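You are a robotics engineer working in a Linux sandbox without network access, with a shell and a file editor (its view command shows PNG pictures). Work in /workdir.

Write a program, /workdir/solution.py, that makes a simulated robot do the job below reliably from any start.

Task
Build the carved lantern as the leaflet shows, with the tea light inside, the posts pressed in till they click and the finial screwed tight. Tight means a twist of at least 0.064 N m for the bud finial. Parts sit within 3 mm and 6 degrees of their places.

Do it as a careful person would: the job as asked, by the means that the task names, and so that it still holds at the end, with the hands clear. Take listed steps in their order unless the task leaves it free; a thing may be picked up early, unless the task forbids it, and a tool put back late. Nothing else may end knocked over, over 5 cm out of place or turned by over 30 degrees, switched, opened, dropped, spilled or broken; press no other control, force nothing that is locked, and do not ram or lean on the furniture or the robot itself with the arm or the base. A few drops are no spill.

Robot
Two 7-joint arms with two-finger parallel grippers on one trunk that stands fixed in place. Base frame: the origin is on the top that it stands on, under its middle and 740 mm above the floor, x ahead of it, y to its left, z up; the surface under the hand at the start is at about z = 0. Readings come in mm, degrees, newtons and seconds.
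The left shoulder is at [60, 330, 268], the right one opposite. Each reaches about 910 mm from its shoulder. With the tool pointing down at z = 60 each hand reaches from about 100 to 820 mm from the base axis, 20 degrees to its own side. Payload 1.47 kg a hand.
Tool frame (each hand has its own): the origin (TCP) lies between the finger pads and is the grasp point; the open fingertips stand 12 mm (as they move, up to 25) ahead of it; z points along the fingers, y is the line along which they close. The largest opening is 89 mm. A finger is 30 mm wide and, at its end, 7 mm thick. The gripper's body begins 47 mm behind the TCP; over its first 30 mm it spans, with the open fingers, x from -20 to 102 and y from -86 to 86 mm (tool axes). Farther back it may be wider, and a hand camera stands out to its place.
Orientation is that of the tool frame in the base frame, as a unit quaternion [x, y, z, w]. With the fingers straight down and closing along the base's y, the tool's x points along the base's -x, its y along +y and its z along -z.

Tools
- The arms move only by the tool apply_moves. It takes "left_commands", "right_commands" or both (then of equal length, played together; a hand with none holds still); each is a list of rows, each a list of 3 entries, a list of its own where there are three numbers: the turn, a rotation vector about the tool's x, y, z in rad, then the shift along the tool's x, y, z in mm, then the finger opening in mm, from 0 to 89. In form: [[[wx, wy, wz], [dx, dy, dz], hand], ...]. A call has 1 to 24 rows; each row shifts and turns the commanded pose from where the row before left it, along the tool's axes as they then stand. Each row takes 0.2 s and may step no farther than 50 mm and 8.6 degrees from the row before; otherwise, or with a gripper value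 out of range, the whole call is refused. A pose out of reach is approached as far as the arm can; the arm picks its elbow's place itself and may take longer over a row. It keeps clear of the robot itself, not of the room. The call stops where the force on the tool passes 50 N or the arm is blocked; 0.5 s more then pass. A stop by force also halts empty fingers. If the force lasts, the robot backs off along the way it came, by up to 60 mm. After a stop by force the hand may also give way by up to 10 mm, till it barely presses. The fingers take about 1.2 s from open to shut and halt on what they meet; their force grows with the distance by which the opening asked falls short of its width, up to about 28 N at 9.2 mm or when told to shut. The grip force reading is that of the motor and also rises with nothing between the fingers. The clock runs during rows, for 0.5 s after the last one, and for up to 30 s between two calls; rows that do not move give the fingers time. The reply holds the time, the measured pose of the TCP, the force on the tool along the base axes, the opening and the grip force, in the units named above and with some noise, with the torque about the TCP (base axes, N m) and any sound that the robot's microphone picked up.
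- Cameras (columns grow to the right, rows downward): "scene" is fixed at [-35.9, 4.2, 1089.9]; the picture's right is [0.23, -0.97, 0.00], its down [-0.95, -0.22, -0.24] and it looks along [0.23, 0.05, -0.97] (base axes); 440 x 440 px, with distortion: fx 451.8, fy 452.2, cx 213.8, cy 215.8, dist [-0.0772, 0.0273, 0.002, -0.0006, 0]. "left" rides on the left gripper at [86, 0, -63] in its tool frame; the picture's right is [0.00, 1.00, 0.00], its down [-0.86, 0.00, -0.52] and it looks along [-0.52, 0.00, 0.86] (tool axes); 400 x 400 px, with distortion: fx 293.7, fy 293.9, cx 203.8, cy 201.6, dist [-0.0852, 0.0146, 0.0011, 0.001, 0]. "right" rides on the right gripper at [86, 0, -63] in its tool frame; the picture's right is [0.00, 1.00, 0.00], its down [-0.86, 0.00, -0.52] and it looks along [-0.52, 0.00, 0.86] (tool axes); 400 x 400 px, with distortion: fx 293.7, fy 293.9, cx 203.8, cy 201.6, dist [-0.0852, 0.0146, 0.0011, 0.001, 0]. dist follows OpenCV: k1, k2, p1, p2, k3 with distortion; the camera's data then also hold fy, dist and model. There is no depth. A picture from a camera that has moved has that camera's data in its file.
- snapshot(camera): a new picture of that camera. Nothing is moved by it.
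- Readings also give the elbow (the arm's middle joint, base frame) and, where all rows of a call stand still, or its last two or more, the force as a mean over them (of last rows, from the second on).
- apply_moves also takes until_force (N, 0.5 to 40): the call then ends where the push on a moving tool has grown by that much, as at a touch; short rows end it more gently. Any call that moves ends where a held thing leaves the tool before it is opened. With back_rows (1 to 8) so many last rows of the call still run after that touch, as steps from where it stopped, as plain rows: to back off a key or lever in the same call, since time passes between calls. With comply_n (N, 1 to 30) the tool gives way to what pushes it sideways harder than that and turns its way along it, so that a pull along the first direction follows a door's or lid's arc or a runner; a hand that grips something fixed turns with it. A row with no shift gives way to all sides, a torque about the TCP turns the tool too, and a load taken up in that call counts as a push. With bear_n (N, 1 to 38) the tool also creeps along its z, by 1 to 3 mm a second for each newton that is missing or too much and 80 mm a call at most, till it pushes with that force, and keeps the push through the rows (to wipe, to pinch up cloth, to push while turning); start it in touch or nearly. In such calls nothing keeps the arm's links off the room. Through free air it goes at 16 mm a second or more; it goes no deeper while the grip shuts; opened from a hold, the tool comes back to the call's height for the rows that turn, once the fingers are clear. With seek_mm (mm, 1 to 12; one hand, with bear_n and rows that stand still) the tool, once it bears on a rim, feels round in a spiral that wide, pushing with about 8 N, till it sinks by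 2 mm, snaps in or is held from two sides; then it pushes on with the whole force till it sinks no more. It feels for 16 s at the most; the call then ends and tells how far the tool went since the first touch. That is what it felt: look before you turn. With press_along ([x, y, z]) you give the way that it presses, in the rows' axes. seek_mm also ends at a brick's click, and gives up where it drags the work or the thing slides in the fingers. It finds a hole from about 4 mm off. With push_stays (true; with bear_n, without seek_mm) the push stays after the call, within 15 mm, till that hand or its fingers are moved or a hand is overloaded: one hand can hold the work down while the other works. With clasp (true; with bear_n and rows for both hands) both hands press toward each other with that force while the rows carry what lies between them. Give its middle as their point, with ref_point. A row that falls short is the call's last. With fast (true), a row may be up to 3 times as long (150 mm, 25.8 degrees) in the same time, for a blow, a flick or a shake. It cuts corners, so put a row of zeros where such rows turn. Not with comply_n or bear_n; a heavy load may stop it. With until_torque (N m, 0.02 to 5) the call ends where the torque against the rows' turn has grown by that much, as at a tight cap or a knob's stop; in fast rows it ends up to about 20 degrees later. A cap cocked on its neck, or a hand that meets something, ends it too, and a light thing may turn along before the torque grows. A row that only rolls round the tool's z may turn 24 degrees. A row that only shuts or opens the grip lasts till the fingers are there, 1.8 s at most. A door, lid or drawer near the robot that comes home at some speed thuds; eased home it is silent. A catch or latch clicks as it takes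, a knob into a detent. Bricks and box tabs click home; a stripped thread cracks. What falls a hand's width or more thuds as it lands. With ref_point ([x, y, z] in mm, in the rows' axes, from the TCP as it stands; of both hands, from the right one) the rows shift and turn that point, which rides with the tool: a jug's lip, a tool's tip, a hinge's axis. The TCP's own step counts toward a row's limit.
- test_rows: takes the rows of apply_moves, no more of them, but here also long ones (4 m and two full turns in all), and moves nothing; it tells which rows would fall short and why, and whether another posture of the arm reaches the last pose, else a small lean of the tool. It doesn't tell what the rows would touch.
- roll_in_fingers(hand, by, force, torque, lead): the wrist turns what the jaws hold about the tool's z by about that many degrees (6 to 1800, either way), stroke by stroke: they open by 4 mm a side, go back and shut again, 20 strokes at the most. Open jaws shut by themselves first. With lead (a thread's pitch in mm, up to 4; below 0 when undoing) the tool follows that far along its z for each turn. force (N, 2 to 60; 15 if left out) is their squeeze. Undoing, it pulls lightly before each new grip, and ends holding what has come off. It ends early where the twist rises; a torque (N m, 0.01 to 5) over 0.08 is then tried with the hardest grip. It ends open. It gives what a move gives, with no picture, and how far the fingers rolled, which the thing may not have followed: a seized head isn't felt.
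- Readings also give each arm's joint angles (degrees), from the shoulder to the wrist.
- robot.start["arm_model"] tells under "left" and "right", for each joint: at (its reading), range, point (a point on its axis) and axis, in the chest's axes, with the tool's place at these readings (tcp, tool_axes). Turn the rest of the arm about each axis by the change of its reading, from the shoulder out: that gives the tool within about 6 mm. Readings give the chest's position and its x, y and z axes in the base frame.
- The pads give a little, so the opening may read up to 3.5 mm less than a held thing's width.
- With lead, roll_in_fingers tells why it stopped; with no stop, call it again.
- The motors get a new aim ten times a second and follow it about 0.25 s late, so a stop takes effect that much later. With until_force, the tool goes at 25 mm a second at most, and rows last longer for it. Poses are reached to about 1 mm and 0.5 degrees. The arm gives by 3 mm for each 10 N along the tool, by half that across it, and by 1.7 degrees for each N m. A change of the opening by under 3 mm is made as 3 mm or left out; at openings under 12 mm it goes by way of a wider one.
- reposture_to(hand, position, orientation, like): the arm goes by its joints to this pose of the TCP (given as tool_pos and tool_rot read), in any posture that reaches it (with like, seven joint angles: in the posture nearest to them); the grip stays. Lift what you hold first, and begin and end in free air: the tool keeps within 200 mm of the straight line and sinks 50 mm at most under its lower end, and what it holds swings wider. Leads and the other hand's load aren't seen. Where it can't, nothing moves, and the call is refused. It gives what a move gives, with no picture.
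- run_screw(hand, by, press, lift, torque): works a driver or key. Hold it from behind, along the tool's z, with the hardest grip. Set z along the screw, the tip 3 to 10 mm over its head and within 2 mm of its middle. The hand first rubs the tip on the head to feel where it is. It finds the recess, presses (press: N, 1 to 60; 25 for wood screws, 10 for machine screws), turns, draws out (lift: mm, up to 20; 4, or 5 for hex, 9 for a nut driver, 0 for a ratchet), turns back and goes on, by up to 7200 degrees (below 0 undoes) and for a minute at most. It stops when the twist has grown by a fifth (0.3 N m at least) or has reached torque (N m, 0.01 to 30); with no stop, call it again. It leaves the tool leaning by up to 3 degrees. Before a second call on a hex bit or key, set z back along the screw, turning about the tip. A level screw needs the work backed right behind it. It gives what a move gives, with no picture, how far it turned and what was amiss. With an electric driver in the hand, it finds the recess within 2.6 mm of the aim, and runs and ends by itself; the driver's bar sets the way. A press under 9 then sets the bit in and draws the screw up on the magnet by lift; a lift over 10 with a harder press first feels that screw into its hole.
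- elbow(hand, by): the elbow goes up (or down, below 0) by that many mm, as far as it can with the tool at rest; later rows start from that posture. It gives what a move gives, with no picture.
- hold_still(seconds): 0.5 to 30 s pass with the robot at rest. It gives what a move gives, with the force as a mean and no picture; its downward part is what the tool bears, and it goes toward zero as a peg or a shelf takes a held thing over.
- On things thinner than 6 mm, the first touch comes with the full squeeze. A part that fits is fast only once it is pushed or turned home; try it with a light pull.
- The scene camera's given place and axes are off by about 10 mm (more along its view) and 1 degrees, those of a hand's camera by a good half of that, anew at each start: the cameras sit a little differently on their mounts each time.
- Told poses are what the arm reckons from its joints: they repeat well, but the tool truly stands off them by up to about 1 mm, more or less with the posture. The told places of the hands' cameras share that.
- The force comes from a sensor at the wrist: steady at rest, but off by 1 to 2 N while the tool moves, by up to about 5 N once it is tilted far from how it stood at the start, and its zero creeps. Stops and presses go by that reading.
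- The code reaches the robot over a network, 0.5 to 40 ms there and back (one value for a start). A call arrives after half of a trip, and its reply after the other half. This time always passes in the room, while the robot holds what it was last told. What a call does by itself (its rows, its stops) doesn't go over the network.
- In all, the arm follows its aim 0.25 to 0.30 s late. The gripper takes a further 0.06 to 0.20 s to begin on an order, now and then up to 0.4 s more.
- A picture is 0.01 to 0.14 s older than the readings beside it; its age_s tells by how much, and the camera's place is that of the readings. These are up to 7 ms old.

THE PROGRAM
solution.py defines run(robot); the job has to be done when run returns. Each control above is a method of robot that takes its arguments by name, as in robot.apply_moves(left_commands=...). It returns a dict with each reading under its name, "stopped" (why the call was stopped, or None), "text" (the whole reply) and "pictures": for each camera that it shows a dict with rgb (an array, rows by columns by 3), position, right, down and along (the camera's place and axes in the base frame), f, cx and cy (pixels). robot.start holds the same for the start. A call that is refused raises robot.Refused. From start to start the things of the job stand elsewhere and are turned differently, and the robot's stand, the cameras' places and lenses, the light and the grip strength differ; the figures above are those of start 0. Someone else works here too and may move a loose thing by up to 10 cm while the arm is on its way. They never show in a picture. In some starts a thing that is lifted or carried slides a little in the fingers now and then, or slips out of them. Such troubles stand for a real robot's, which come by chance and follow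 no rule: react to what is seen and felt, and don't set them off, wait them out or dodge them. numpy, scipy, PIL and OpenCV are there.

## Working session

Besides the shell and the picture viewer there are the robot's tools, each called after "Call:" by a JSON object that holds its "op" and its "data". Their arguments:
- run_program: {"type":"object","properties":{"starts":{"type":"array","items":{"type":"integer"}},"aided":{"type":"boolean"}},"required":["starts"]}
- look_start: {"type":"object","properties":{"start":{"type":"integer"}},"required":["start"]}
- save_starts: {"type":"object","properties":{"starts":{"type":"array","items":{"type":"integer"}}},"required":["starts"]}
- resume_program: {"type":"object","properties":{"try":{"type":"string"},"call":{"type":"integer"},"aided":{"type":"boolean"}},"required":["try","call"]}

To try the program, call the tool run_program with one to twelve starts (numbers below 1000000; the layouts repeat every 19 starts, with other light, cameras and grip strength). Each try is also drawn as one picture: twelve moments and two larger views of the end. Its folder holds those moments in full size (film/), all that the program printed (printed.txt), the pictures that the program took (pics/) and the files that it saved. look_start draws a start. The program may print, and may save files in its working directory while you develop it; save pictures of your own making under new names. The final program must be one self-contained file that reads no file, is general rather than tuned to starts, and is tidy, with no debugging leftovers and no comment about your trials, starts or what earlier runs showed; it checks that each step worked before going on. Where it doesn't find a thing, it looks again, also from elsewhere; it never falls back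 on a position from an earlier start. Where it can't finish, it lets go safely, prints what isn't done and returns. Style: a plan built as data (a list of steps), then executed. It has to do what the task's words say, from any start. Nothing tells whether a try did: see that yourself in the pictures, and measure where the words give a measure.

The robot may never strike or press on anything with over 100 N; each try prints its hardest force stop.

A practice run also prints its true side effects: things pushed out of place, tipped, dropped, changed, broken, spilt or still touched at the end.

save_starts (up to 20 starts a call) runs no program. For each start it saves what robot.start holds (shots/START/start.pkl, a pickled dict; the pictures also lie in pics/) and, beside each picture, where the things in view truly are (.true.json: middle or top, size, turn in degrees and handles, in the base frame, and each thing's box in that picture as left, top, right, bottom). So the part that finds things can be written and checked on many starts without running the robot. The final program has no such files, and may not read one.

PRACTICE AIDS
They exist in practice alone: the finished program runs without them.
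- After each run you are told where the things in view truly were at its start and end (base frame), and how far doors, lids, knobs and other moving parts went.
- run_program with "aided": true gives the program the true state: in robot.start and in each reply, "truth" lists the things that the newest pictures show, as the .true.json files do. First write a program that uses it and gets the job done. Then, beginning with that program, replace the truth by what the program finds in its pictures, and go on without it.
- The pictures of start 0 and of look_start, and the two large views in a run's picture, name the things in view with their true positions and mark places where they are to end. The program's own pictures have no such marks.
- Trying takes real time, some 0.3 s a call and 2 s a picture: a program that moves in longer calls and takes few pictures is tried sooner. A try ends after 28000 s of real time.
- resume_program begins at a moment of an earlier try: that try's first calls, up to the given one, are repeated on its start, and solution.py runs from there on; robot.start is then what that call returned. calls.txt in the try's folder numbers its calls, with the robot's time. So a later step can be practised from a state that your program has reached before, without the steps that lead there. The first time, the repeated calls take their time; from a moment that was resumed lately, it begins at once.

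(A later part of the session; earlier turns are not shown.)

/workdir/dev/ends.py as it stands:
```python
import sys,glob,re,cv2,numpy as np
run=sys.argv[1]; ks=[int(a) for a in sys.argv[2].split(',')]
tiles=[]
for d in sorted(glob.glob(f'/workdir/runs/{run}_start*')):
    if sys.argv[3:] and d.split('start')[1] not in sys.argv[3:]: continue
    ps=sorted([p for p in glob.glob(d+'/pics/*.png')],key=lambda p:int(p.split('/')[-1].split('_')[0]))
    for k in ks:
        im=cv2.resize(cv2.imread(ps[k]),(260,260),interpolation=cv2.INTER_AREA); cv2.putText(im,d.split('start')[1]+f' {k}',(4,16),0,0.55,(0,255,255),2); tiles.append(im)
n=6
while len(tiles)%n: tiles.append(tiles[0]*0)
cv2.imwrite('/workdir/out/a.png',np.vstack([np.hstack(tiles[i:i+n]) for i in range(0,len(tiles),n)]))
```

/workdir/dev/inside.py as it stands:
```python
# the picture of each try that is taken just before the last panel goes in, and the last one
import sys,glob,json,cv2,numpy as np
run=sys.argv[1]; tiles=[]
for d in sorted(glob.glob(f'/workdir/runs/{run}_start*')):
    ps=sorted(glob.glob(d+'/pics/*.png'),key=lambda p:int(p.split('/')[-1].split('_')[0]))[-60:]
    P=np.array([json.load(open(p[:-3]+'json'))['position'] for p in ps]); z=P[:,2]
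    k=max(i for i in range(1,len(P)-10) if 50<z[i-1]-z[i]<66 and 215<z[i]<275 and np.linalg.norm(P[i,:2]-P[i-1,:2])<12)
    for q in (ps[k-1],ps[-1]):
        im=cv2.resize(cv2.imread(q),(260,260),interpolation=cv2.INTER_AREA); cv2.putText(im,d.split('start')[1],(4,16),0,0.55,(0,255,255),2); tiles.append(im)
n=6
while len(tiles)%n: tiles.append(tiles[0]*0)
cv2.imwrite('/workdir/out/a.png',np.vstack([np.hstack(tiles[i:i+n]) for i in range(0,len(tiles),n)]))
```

Call:
{"op": "run_program", "data": {"starts": [5013,5014,5015,5016,5017,5018,5019,5020,5021,5022,5023,5024], "aided": false}}

```text
start 5013: the program ran to its end; ended at 1154 s after 649 calls; force stops 0; side effects: none; picture: runs/044_start5013/film.png
truly, at the start (base frame, mm): lantern base middle [265.0, -226.0, 13.0], turned -107.0 degrees; brass candle cup middle [435.0, -220.0, 9.0], turned 153.0 degrees; battery tea light middle [170.0, -60.0, 19.0], turned 132.0 degrees; pierced panel middle [281.0, -390.0, 57.0], turned -90.0 degrees; pierced panel middle [333.0, -390.0, 57.0], turned -90.0 degrees; pierced panel middle [385.0, -390.0, 57.0], turned -90.0 degrees; pierced panel middle [437.0, -390.0, 57.0], turned -90.0 degrees; top frame middle [138.0, -488.0, 7.0], turned -137.0 degrees; lantern roof middle [346.0, 72.0, 39.0], turned -99.0 degrees; grooved post middle [281.0, -90.0, 74.0], turned -90.0 degrees; grooved post middle [333.0, -90.0, 74.0], turned -90.0 degrees; grooved post middle [385.0, -90.0, 74.0], turned -90.0 degrees; grooved post middle [437.0, -90.0, 74.0], turned -90.0 degrees; bud finial middle [487.0, 99.0, 15.0], turned -167.0 degrees; carved lantern leaflet middle [626.0, -338.0, 133.0], turned -91.0 degrees; round petal middle [404.0, 238.0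, 10.0], turned -89.0 degrees
truly, at the end (base frame, mm): lantern base middle [265.0, -227.0, 13.0], turned -107.0 degrees; brass candle cup middle [266.0, -227.0, 29.0], turned 123.0 degrees; battery tea light middle [266.0, -227.0, 49.0], turned 61.0 degrees; pierced panel middle [222.0, -213.0, 79.0], turned 73.0 degrees; pierced panel middle [253.0, -271.0, 79.0], turned -17.0 degrees; top frame middle [265.0, -227.0, 141.0], turned 73.0 degrees; lantern roof middle [265.0, -227.0, 179.0], turned 161.0 degrees; grooved post middle [323.0, -196.0, 78.0], turned -107.0 degrees; grooved post middle [235.0, -169.0, 78.0], turned -107.0 degrees; grooved post middle [296.0, -284.0, 78.0], turned 163.0 degrees; grooved post middle [208.0, -257.0, 78.0], turned -17.0 degrees; bud finial middle [265.0, -227.0, 229.0], turned -19.0 degrees
Trying again to put the cup in the base: the cup slipped out of the fingers.
Trying again to put the tea light in the cup: the tea light is not where it was.
The lantern is built.

start 5014: the program ran to its end; ended at 1112 s after 597 calls; force stops 0; side effects: none; picture: runs/044_start5014/film.png
truly, at the start (base frame, mm): lantern base middle [206.0, 16.0, 13.0], turned 46.0 degrees; brass candle cup middle [410.0, -234.0, 9.0], turned 53.0 degrees; battery tea light middle [299.0, 218.0, 19.0], turned 6.0 degrees; pierced panel middle [231.0, -140.0, 57.0], turned -90.0 degrees; pierced panel middle [283.0, -140.0, 57.0], turned -90.0 degrees; pierced panel middle [335.0, -140.0, 57.0], turned -90.0 degrees; pierced panel middle [387.0, -140.0, 57.0], turned -90.0 degrees; top frame middle [315.0, -362.0, 7.0], turned -83.0 degrees; lantern roof middle [234.0, 344.0, 39.0], turned -75.0 degrees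; grooved post middle [231.0, 160.0, 74.0], turned -90.0 degrees; grooved post middle [283.0, 160.0, 74.0], turned -90.0 degrees; grooved post middle [335.0, 160.0, 74.0], turned -90.0 degrees; grooved post middle [387.0, 160.0, 74.0], turned -90.0 degrees; bud finial middle [534.0, 276.0, 15.0], turned -104.0 degrees; carved lantern leaflet middle [580.0, -40.0, 133.0], turned -89.0 degrees; round petal middle [224.0, 488.0, 10.0], turned 97.0 degrees
truly, at the end (base frame, mm): lantern base middle [208.0, 15.0, 13.0], turned 44.0 degrees; pierced panel middle [176.0, 48.0, 79.0], turned -136.0 degrees; lantern roof middle [208.0, 15.0, 179.0], turned -48.0 degrees; grooved post middle [143.0, 16.0, 78.0], turned -136.0 degrees; bud finial middle [208.0, 15.0, 229.0], turned -132.0 degrees; hip piece middle [-8.0, -772.0, 12.0], turned -96.0 degrees; upper tail piece middle [-13.0, -660.0, 12.0], turned -85.0 degrees; chest piece middle [-15.0, -892.0, 12.0], turned -82.0 degrees
The lantern is built.

start 5015: the program ran to its end; ended at 1192 s after 653 calls; force stops 0; side effects: none; picture: runs/044_start5015/film.png
truly, at the start (base frame, mm): lantern base middle [199.0, -89.0, 13.0], turned -23.0 degrees; brass candle cup middle [345.0, -54.0, 9.0], turned -94.0 degrees; battery tea light middle [470.0, -341.0, 19.0], turned -118.0 degrees; pierced panel middle [281.0, -240.0, 57.0], turned -90.0 degrees; pierced panel middle [333.0, -240.0, 57.0], turned -90.0 degrees; pierced panel middle [385.0, -240.0, 57.0], turned -90.0 degrees; pierced panel middle [437.0, -240.0, 57.0], turned -90.0 degrees; top frame middle [265.0, -406.0, 7.0], turned 40.0 degrees; lantern roof middle [357.0, 190.0, 39.0], turned 10.0 degrees; grooved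 post middle [281.0, 60.0, 74.0], turned -90.0 degrees; grooved post middle [333.0, 60.0, 74.0], turned -90.0 degrees; grooved post middle [385.0, 60.0, 74.0], turned -90.0 degrees; grooved post middle [437.0, 60.0, 74.0], turned -90.0 degrees; bud finial middle [140.0, 167.0, 15.0], turned 162.0 degrees; carved lantern leaflet middle [621.0, -117.0, 133.0], turned -93.0 degrees; round petal middle [404.0, 388.0, 10.0], turned -89.0 degrees
truly, at the end (base frame, mm): lantern base middle [199.0, -90.0, 13.0], turned -25.0 degrees; lantern roof middle [198.0, -91.0, 179.0], turned -26.0 degrees; grooved post middle [138.0, -112.0, 78.0], turned -25.0 degrees; bud finial middle [198.0, -91.0, 229.0], turned 39.0 degrees
Trying again to put the top frame on the posts: the top frame is not where it was.
The lantern is built.

start 5016: the program ran to its end; ended at 1171 s after 641 calls; force stops 0; side effects: none; picture: runs/044_start5016/film.png
truly, at the start (base frame, mm): lantern base middle [181.0, 128.0, 13.0], turned -74.0 degrees; brass candle cup middle [329.0, 161.0, 9.0], turned 103.0 degrees; battery tea light middle [365.0, 75.0, 19.0], turned 83.0 degrees; pierced panel middle [181.0, -40.0, 57.0], turned -90.0 degrees; pierced panel middle [233.0, -40.0, 57.0], turned -90.0 degrees; pierced panel middle [285.0, -40.0, 57.0], turned -90.0 degrees; pierced panel middle [337.0, -40.0, 57.0], turned -90.0 degrees; top frame middle [302.0, -229.0, 7.0], turned 38.0 degrees; lantern roof middle [222.0, 463.0, 39.0], turned -112.0 degrees; grooved post middle [181.0, 260.0, 74.0], turned -90.0 degrees; grooved post middle [233.0, 260.0, 74.0], turned -90.0 degrees; grooved post middle [285.0, 260.0, 74.0], turned -90.0 degrees; grooved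 post middle [337.0, 260.0, 74.0], turned -90.0 degrees; bud finial middle [364.0, 318.0, 15.0], turned 167.0 degrees; carved lantern leaflet middle [531.0, 106.0, 133.0], turned -89.0 degrees; round petal middle [369.0, 588.0, 10.0], turned 89.0 degrees
truly, at the end (base frame, mm): lantern base middle [183.0, 130.0, 13.0], turned -74.0 degrees; pierced panel middle [195.0, 86.0, 79.0], turned -164.0 degrees; pierced panel middle [138.0, 118.0, 79.0], turned -74.0 degrees; top frame middle [182.0, 130.0, 141.0], turned 106.0 degrees; lantern roof middle [182.0, 130.0, 179.0], turned -166.0 degrees; grooved post middle [126.0, 162.0, 78.0], turned 16.0 degrees; grooved post middle [151.0, 73.0, 78.0], turned -74.0 degrees; grooved post middle [240.0, 98.0, 78.0], turned -164.0 degrees; bud finial middle [182.0, 130.0, 229.0], turned 43.0 degrees; chest piece middle [-65.0, -792.0, 12.0], turned -82.0 degrees; hip piece middle [-58.0, -672.0, 12.0], turned -96.0 degrees; upper tail piece middle [-63.0, -560.0, 12.0], turned -85.0 degrees
The lantern is built.

start 5017: the program ran to its end; ended at 1264 s after 664 calls; force stops 0; side effects: none; picture: runs/044_start5017/film.png
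truly, at the start (base frame, mm): lantern base middle [247.0, 23.0, 13.0], turned 31.0 degrees; brass candle cup middle [388.0, 67.0, 9.0], turned 71.0 degrees; battery tea light middle [119.0, -81.0, 19.0], turned 2.0 degrees; pierced panel middle [231.0, -140.0, 57.0], turned -90.0 degrees; pierced panel middle [283.0, -140.0, 57.0], turned -90.0 degrees; pierced panel middle [335.0, -140.0, 57.0], turned -90.0 degrees; pierced panel middle [387.0, -140.0, 57.0], turned -90.0 degrees; top frame middle [217.0, -318.0, 7.0], turned -165.0 degrees; lantern roof middle [302.0, 308.0, 39.0], turned -92.0 degrees; grooved post middle [231.0, 160.0, 74.0], turned -90.0 degrees; grooved post middle [283.0, 160.0, 74.0], turned -90.0 degrees; grooved post middle [335.0, 160.0, 74.0], turned -90.0 degrees; grooved post middle [387.0, 160.0, 74.0], turned -90.0 degrees; bud finial middle [528.0, 303.0, 15.0], turned 155.0 degrees; carved lantern leaflet middle [551.0, 33.0, 133.0], turned -93.0 degrees; round petal middle [419.0, 488.0, 10.0], turned 89.0 degrees
truly, at the end (base frame, mm): lantern base middle [247.0, 24.0, 13.0], turned 31.0 degrees; pierced panel middle [208.0, 0.0, 79.0], turned -59.0 degrees; lantern roof middle [248.0, 25.0, 179.0], turned -60.0 degrees; grooved post middle [184.0, 40.0, 78.0], turned -149.0 degrees; grooved post middle [231.0, -39.0, 78.0], turned -149.0 degrees; bud finial middle [248.0, 25.0, 229.0], turned -65.0 degrees; hip piece middle [-8.0, -772.0, 12.0], turned -96.0 degrees; upper tail piece middle [-13.0, -660.0, 12.0], turned -85.0 degrees; chest piece middle [-15.0, -892.0, 12.0], turned -82.0 degrees
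Trying again to get the finial ready: the finial is not where it was.
The lantern is built.

start 5018: the program ran to its end; ended at 1083 s after 588 calls; force stops 0; side effects: none; picture: runs/044_start5018/film.png
truly, at the start (base frame, mm): lantern base middle [272.0, 55.0, 13.0], turned -81.0 degrees; brass candle cup middle [423.0, 84.0, 9.0], turned -39.0 degrees; battery tea light middle [88.0, 31.0, 19.0], turned -46.0 degrees; pierced panel middle [231.0, -140.0, 57.0], turned -90.0 degrees; pierced panel middle [283.0, -140.0, 57.0], turned -90.0 degrees; pierced panel middle [335.0, -140.0, 57.0], turned -90.0 degrees; pierced panel middle [387.0, -140.0, 57.0], turned -90.0 degrees; top frame middle [269.0, -311.0, 7.0], turned 63.0 degrees; lantern roof middle [225.0, 281.0, 39.0], turned 164.0 degrees; grooved post middle [231.0, 160.0, 74.0], turned -90.0 degrees; grooved post middle [283.0, 160.0, 74.0], turned -90.0 degrees; grooved post middle [335.0, 160.0, 74.0], turned -90.0 degrees; grooved post middle [387.0, 160.0, 74.0], turned -90.0 degrees; bud finial middle [409.0, 375.0, 15.0], turned -63.0 degrees; carved lantern leaflet middle [583.0, 20.0, 133.0], turned -90.0 degrees; round petal middle [419.0, 488.0, 10.0], turned 89.0 degrees
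truly, at the end (base frame, mm): lantern base middle [273.0, 54.0, 13.0], turned -80.0 degrees; pierced panel middle [227.0, 46.0, 79.0], turned -81.0 degrees; lantern roof middle [273.0, 54.0, 179.0], turned -83.0 degrees; grooved post middle [220.0, 92.0, 78.0], turned -170.0 degrees; grooved post middle [235.0, 1.0, 78.0], turned -171.0 degrees; bud finial middle [273.0, 54.0, 229.0], turned 7.0 degrees; hip piece middle [-8.0, -772.0, 12.0], turned -96.0 degrees; upper tail piece middle [-13.0, -660.0, 12.0], turned -85.0 degrees; chest piece middle [-15.0, -892.0, 12.0], turned -82.0 degrees
The lantern is built.

start 5019: the program ran to its end; ended at 1144 s after 611 calls; force stops 0; side effects: none; picture: runs/044_start5019/film.png
truly, at the start (base frame, mm): lantern base middle [277.0, 125.0, 13.0], turned -109.0 degrees; brass candle cup middle [422.0, 120.0, 9.0], turned -28.0 degrees; battery tea light middle [494.0, 148.0, 19.0], turned 104.0 degrees; pierced panel middle [281.0, -40.0, 57.0], turned -90.0 degrees; pierced panel middle [333.0, -40.0, 57.0], turned -90.0 degrees; pierced panel middle [385.0, -40.0, 57.0], turned -90.0 degrees; pierced panel middle [437.0, -40.0, 57.0], turned -90.0 degrees; top frame middle [429.0, -179.0, 7.0], turned 19.0 degrees; lantern roof middle [296.0, 413.0, 39.0], turned -118.0 degrees; grooved post middle [281.0, 260.0, 74.0], turned -90.0 degrees; grooved post middle [333.0, 260.0, 74.0], turned -90.0 degrees; grooved post middle [385.0, 260.0, 74.0], turned -90.0 degrees; grooved post middle [437.0, 260.0, 74.0], turned -90.0 degrees; bud finial middle [442.0, 479.0, 15.0], turned -77.0 degrees; round petal middle [404.0, 588.0, 10.0], turned -89.0 degrees; round petal middle [469.0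, 588.0, 10.0], turned 89.0 degrees
truly, at the end (base frame, mm): lantern base middle [277.0, 129.0, 13.0], turned -111.0 degrees; pierced panel middle [261.0, 86.0, 79.0], turned 159.0 degrees; lantern roof middle [277.0, 128.0, 179.0], turned -23.0 degrees; grooved post middle [251.0, 188.0, 78.0], turned -112.0 degrees; grooved post middle [303.0, 69.0, 78.0], turned -111.0 degrees; grooved post middle [217.0, 103.0, 78.0], turned -112.0 degrees; bud finial middle [277.0, 128.0, 229.0], turned 88.0 degrees
Trying again to put the roof on the frame: the roof slipped out of the fingers.
The lantern is built.

start 5020: the program ran to its end; ended at 1086 s after 580 calls; force stops 0; side effects: none; picture: runs/044_start5020/film.png
truly, at the start (base frame, mm): lantern base middle [309.0, -1.0, 13.0], turned -74.0 degrees; brass candle cup middle [357.0, 315.0, 9.0], turned -135.0 degrees; battery tea light middle [438.0, -24.0, 19.0], turned -123.0 degrees; pierced panel middle [231.0, -140.0, 57.0], turned -90.0 degrees; pierced panel middle [283.0, -140.0, 57.0], turned -90.0 degrees; pierced panel middle [335.0, -140.0, 57.0], turned -90.0 degrees; pierced panel middle [387.0, -140.0, 57.0], turned -90.0 degrees; top frame middle [362.0, -316.0, 7.0], turned -122.0 degrees; lantern roof middle [217.0, 291.0, 39.0], turned -100.0 degrees; grooved post middle [231.0, 160.0, 74.0], turned -90.0 degrees; grooved post middle [283.0, 160.0, 74.0], turned -90.0 degrees; grooved post middle [335.0, 160.0, 74.0], turned -90.0 degrees; grooved post middle [387.0, 160.0, 74.0], turned -90.0 degrees; bud finial middle [437.0, 109.0, 15.0], turned 62.0 degrees; carved lantern leaflet middle [585.0, -62.0, 133.0], turned -90.0 degrees; round petal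 middle [419.0, 488.0, 10.0], turned 89.0 degrees
truly, at the end (base frame, mm): lantern base middle [309.0, -1.0, 13.0], turned -74.0 degrees; pierced panel middle [265.0, -14.0, 79.0], turned 106.0 degrees; lantern roof middle [309.0, -1.0, 179.0], turned -76.0 degrees; grooved post middle [278.0, -58.0, 78.0], turned -163.0 degrees; grooved post middle [252.0, 30.0, 78.0], turned -164.0 degrees; bud finial middle [309.0, -1.0, 229.0], turned 19.0 degrees; hip piece middle [-8.0, -772.0, 12.0], turned -96.0 degrees; upper tail piece middle [-13.0, -660.0, 12.0], turned -85.0 degrees; chest piece middle [-15.0, -892.0, 12.0], turned -82.0 degrees
The lantern is built.

start 5021: the program ran to its end; ended at 1074 s after 593 calls; force stops 0; side effects: none; picture: runs/044_start5021/film.png
truly, at the start (base frame, mm): lantern base middle [228.0, -28.0, 13.0], turned 10.0 degrees; brass candle cup middle [453.0, -9.0, 9.0], turned 43.0 degrees; battery tea light middle [180.0, -179.0, 19.0], turned -76.0 degrees; pierced panel middle [281.0, -190.0, 57.0], turned -90.0 degrees; pierced panel middle [333.0, -190.0, 57.0], turned -90.0 degrees; pierced panel middle [385.0, -190.0, 57.0], turned -90.0 degrees; pierced panel middle [437.0, -190.0, 57.0], turned -90.0 degrees; top frame middle [221.0, -362.0, 7.0], turned -114.0 degrees; lantern roof middle [362.0, 250.0, 39.0], turned 63.0 degrees; grooved post middle [281.0, 110.0, 74.0], turned -90.0 degrees; grooved post middle [333.0, 110.0, 74.0], turned -90.0 degrees; grooved post middle [385.0, 110.0, 74.0], turned -90.0 degrees; grooved post middle [437.0, 110.0, 74.0], turned -90.0 degrees; bud finial middle [361.0, -66.0, 15.0], turned -17.0 degrees; carved lantern leaflet middle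 [614.0, -19.0, 133.0], turned -89.0 degrees; round petal middle [469.0, 438.0, 10.0], turned 89.0 degrees
truly, at the end (base frame, mm): lantern base middle [228.0, -28.0, 13.0], turned 10.0 degrees; pierced panel middle [182.0, -37.0, 79.0], turned -80.0 degrees; lantern roof middle [228.0, -28.0, 179.0], turned 8.0 degrees; grooved post middle [190.0, -81.0, 78.0], turned -170.0 degrees; bud finial middle [228.0, -28.0, 229.0], turned 128.0 degrees
The lantern is built.

start 5022: the program ran to its end; ended at 1218 s after 665 calls; force stops 0; side effects: none; picture: runs/044_start5022/film.png
truly, at the start (base frame, mm): lantern base middle [272.0, 19.0, 13.0], turned -125.0 degrees; brass candle cup middle [416.0, 43.0, 9.0], turned 78.0 degrees; battery tea light middle [451.0, -68.0, 19.0], turned -179.0 degrees; pierced panel middle [231.0, -140.0, 57.0], turned -90.0 degrees; pierced panel middle [283.0, -140.0, 57.0], turned -90.0 degrees; pierced panel middle [335.0, -140.0, 57.0], turned -90.0 degrees; pierced panel middle [387.0, -140.0, 57.0], turned -90.0 degrees; top frame middle [432.0, -294.0, 7.0], turned -85.0 degrees; lantern roof middle [254.0, 347.0, 39.0], turned 53.0 degrees; grooved post middle [231.0, 160.0, 74.0], turned -90.0 degrees; grooved post middle [283.0, 160.0, 74.0], turned -90.0 degrees; grooved post middle [335.0, 160.0, 74.0], turned -90.0 degrees; grooved post middle [387.0, 160.0, 74.0], turned -90.0 degrees; carved lantern leaflet middle [583.0, 20.0, 133.0], turned -90.0 degrees
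truly, at the end (base frame, mm): lantern base middle [272.0, 18.0, 13.0], turned -126.0 degrees; lantern roof middle [272.0, 18.0, 179.0], turned 52.0 degrees; grooved post middle [336.0, 28.0, 78.0], turned -126.0 degrees; bud finial middle [272.0, 18.0, 229.0], turned -124.0 degrees; hip piece middle [-8.0, -772.0, 12.0], turned -96.0 degrees; upper tail piece middle [-13.0, -660.0, 12.0], turned -85.0 degrees; chest piece middle [-15.0, -892.0, 12.0], turned -82.0 degrees
Trying again to get the finial ready: the finial is not where it was.
Trying again to put the top frame on the posts: the top frame slipped out of the fingers.
The lantern is built.

start 5023: the program ran to its end; ended at 1178 s after 637 calls; force stops 0; side effects: none; picture: runs/044_start5023/film.png
truly, at the start (base frame, mm): lantern base middle [244.0, 18.0, 13.0], turned -91.0 degrees; brass candle cup middle [411.0, 61.0, 9.0], turned 94.0 degrees; battery tea light middle [433.0, -9.0, 19.0], turned 100.0 degrees; pierced panel middle [231.0, -140.0, 57.0], turned -90.0 degrees; pierced panel middle [283.0, -140.0, 57.0], turned -90.0 degrees; pierced panel middle [335.0, -140.0, 57.0], turned -90.0 degrees; pierced panel middle [387.0, -140.0, 57.0], turned -90.0 degrees; top frame middle [272.0, -317.0, 7.0], turned 17.0 degrees; lantern roof middle [277.0, 316.0, 39.0], turned 139.0 degrees; grooved post middle [231.0, 160.0, 74.0], turned -90.0 degrees; grooved post middle [283.0, 160.0, 74.0], turned -90.0 degrees; grooved post middle [335.0, 160.0, 74.0], turned -90.0 degrees; grooved post middle [387.0, 160.0, 74.0], turned -90.0 degrees; bud finial middle [433.0, 254.0, 15.0], turned -38.0 degrees; carved lantern leaflet middle [583.0, 20.0, 133.0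], turned -90.0 degrees
truly, at the end (base frame, mm): lantern base middle [246.0, 18.0, 13.0], turned -91.0 degrees; brass candle cup middle [246.0, 17.0, 29.0], turned 78.0 degrees; battery tea light middle [246.0, 17.0, 49.0], turned -171.0 degrees; pierced panel middle [291.0, 17.0, 79.0], turned -91.0 degrees; pierced panel middle [200.0, 18.0, 79.0], turned -91.0 degrees; pierced panel middle [245.0, -29.0, 79.0], turned 179.0 degrees; top frame middle [246.0, 18.0, 141.0], turned -2.0 degrees; lantern roof middle [246.0, 18.0, 179.0], turned 87.0 degrees; grooved post middle [291.0, -29.0, 78.0], turned -91.0 degrees; grooved post middle [293.0, 63.0, 78.0], turned -91.0 degrees; grooved post middle [201.0, 65.0, 78.0], turned 178.0 degrees; grooved post middle [199.0, -27.0, 78.0], turned 179.0 degrees; bud finial middle [246.0, 18.0, 229.0], turned -137.0 degrees; hip piece middle [-8.0, -772.0, 12.0], turned -96.0 degrees; upper tail piece middle [-13.0, -660.0, 12.0], turned -85.0 degrees; chest piece middle [-15.0, -892.0, 12.0], turned -82.0 degrees
Trying again to get the finial ready: the finial slipped out of the fingers.
The lantern is built.

start 5024: the program ran to its end; ended at 1071 s after 587 calls; force stops 0; side effects: none; picture: runs/044_start5024/film.png
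truly, at the start (base frame, mm): lantern base middle [239.0, -116.0, 13.0], turned 148.0 degrees; brass candle cup middle [426.0, 95.0, 9.0], turned 119.0 degrees; battery tea light middle [340.0, -456.0, 19.0], turned -144.0 degrees; pierced panel middle [281.0, -290.0, 57.0], turned -90.0 degrees; pierced panel middle [333.0, -290.0, 57.0], turned -90.0 degrees; pierced panel middle [385.0, -290.0, 57.0], turned -90.0 degrees; pierced panel middle [437.0, -290.0, 57.0], turned -90.0 degrees; top frame middle [198.0, -440.0, 7.0], turned -26.0 degrees; lantern roof middle [249.0, 174.0, 39.0], turned -74.0 degrees; grooved post middle [281.0, 10.0, 74.0], turned -90.0 degrees; grooved post middle [333.0, 10.0, 74.0], turned -90.0 degrees; grooved post middle [385.0, 10.0, 74.0], turned -90.0 degrees; grooved post middle [437.0, 10.0, 74.0], turned -90.0 degrees; bud finial middle [431.0, 217.0, 15.0], turned 12.0 degrees; carved lantern leaflet middle [633.0, -130.0, 133.0], turned -90.0 degrees; round petal middle [469.0, 338.0, 10.0], turned 89.0 degrees
truly, at the end (base frame, mm): lantern base middle [239.0, -116.0, 13.0], turned 148.0 degrees; brass candle cup middle [239.0, -116.0, 29.0], turned -3.0 degrees; battery tea light middle [239.0, -116.0, 49.0], turned -71.0 degrees; pierced panel middle [214.0, -155.0, 79.0], turned -32.0 degrees; pierced panel middle [263.0, -77.0, 79.0], turned 148.0 degrees; pierced panel middle [278.0, -141.0, 79.0], turned -122.0 degrees; pierced panel middle [200.0, -92.0, 79.0], turned -122.0 degrees; top frame middle [240.0, -116.0, 141.0], turned 58.0 degrees; lantern roof middle [240.0, -116.0, 179.0], turned -124.0 degrees; grooved post middle [225.0, -53.0, 78.0], turned -32.0 degrees; grooved post middle [303.0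, -102.0, 78.0], turned -122.0 degrees; grooved post middle [254.0, -180.0, 78.0], turned 148.0 degrees; grooved post middle [176.0, -131.0, 78.0], turned 148.0 degrees; bud finial middle [240.0, -116.0, 229.0], turned 87.0 degrees
The lantern is built.
```

```bash
cd /workdir; python3 dev/inside.py 44 2>&1 | tail -15; cp out/a.png out/b.png; python3 dev/ends.py 44 -12,-1 2>&1 | tail -3
```

```text
Traceback (most recent call last):
  File "/workdir/dev/inside.py", line 12, in <module>
    cv2.imwrite('/workdir/out/a.png',np.vstack([np.hstack(tiles[i:i+n]) for i in range(0,len(tiles),n)]))
                                     ~~~~~~~~~^^^^^^^^^^^^^^^^^^^^^^^^^^^^^^^^^^^^^^^^^^^^^^^^^^^^^^^^^^
ValueError: need at least one array to concatenate
    return _nx.concatenate(arrs, 0, dtype=dtype, casting=casting)
           ~~~~~~~~~~~~~~~^^^^^^^^^^^^^^^^^^^^^^^^^^^^^^^^^^^^^^^
ValueError: need at least one array to concatenate
```

View /workdir/out/b.png

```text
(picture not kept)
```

```bash
cd /workdir; cat dev/inside.py; python3 dev/inside.py 044 2>&1 | tail -3; cp out/a.png out/b.png; python3 dev/ends.py 044 -1 2>&1 | tail -3
```

```text
# the picture of each try that is taken just before the last panel goes in, and the last one
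import sys,glob,json,cv2,numpy as np
run=sys.argv[1]; tiles=[]
for d in sorted(glob.glob(f'/workdir/runs/{run}_start*')):
    ps=sorted(glob.glob(d+'/pics/*.png'),key=lambda p:int(p.split('/')[-1].split('_')[0]))[-60:]
    P=np.array([json.load(open(p[:-3]+'json'))['position'] for p in ps]); z=P[:,2]
    k=max(i for i in range(1,len(P)-10) if 50<z[i-1]-z[i]<66 and 215<z[i]<275 and np.linalg.norm(P[i,:2]-P[i-1,:2])<12)
    for q in (ps[k-1],ps[-1]):
        im=cv2.resize(cv2.imread(q),(260,260),interpolation=cv2.INTER_AREA); cv2.putText(im,d.split('start')[1],(4,16),0,0.55,(0,255,255),2); tiles.append(im)
n=6
while len(tiles)%n: tiles.append(tiles[0]*0)
cv2.imwrite('/workdir/out/a.png',np.vstack([np.hstack(tiles[i:i+n]) for i in range(0,len(tiles),n)]))
```

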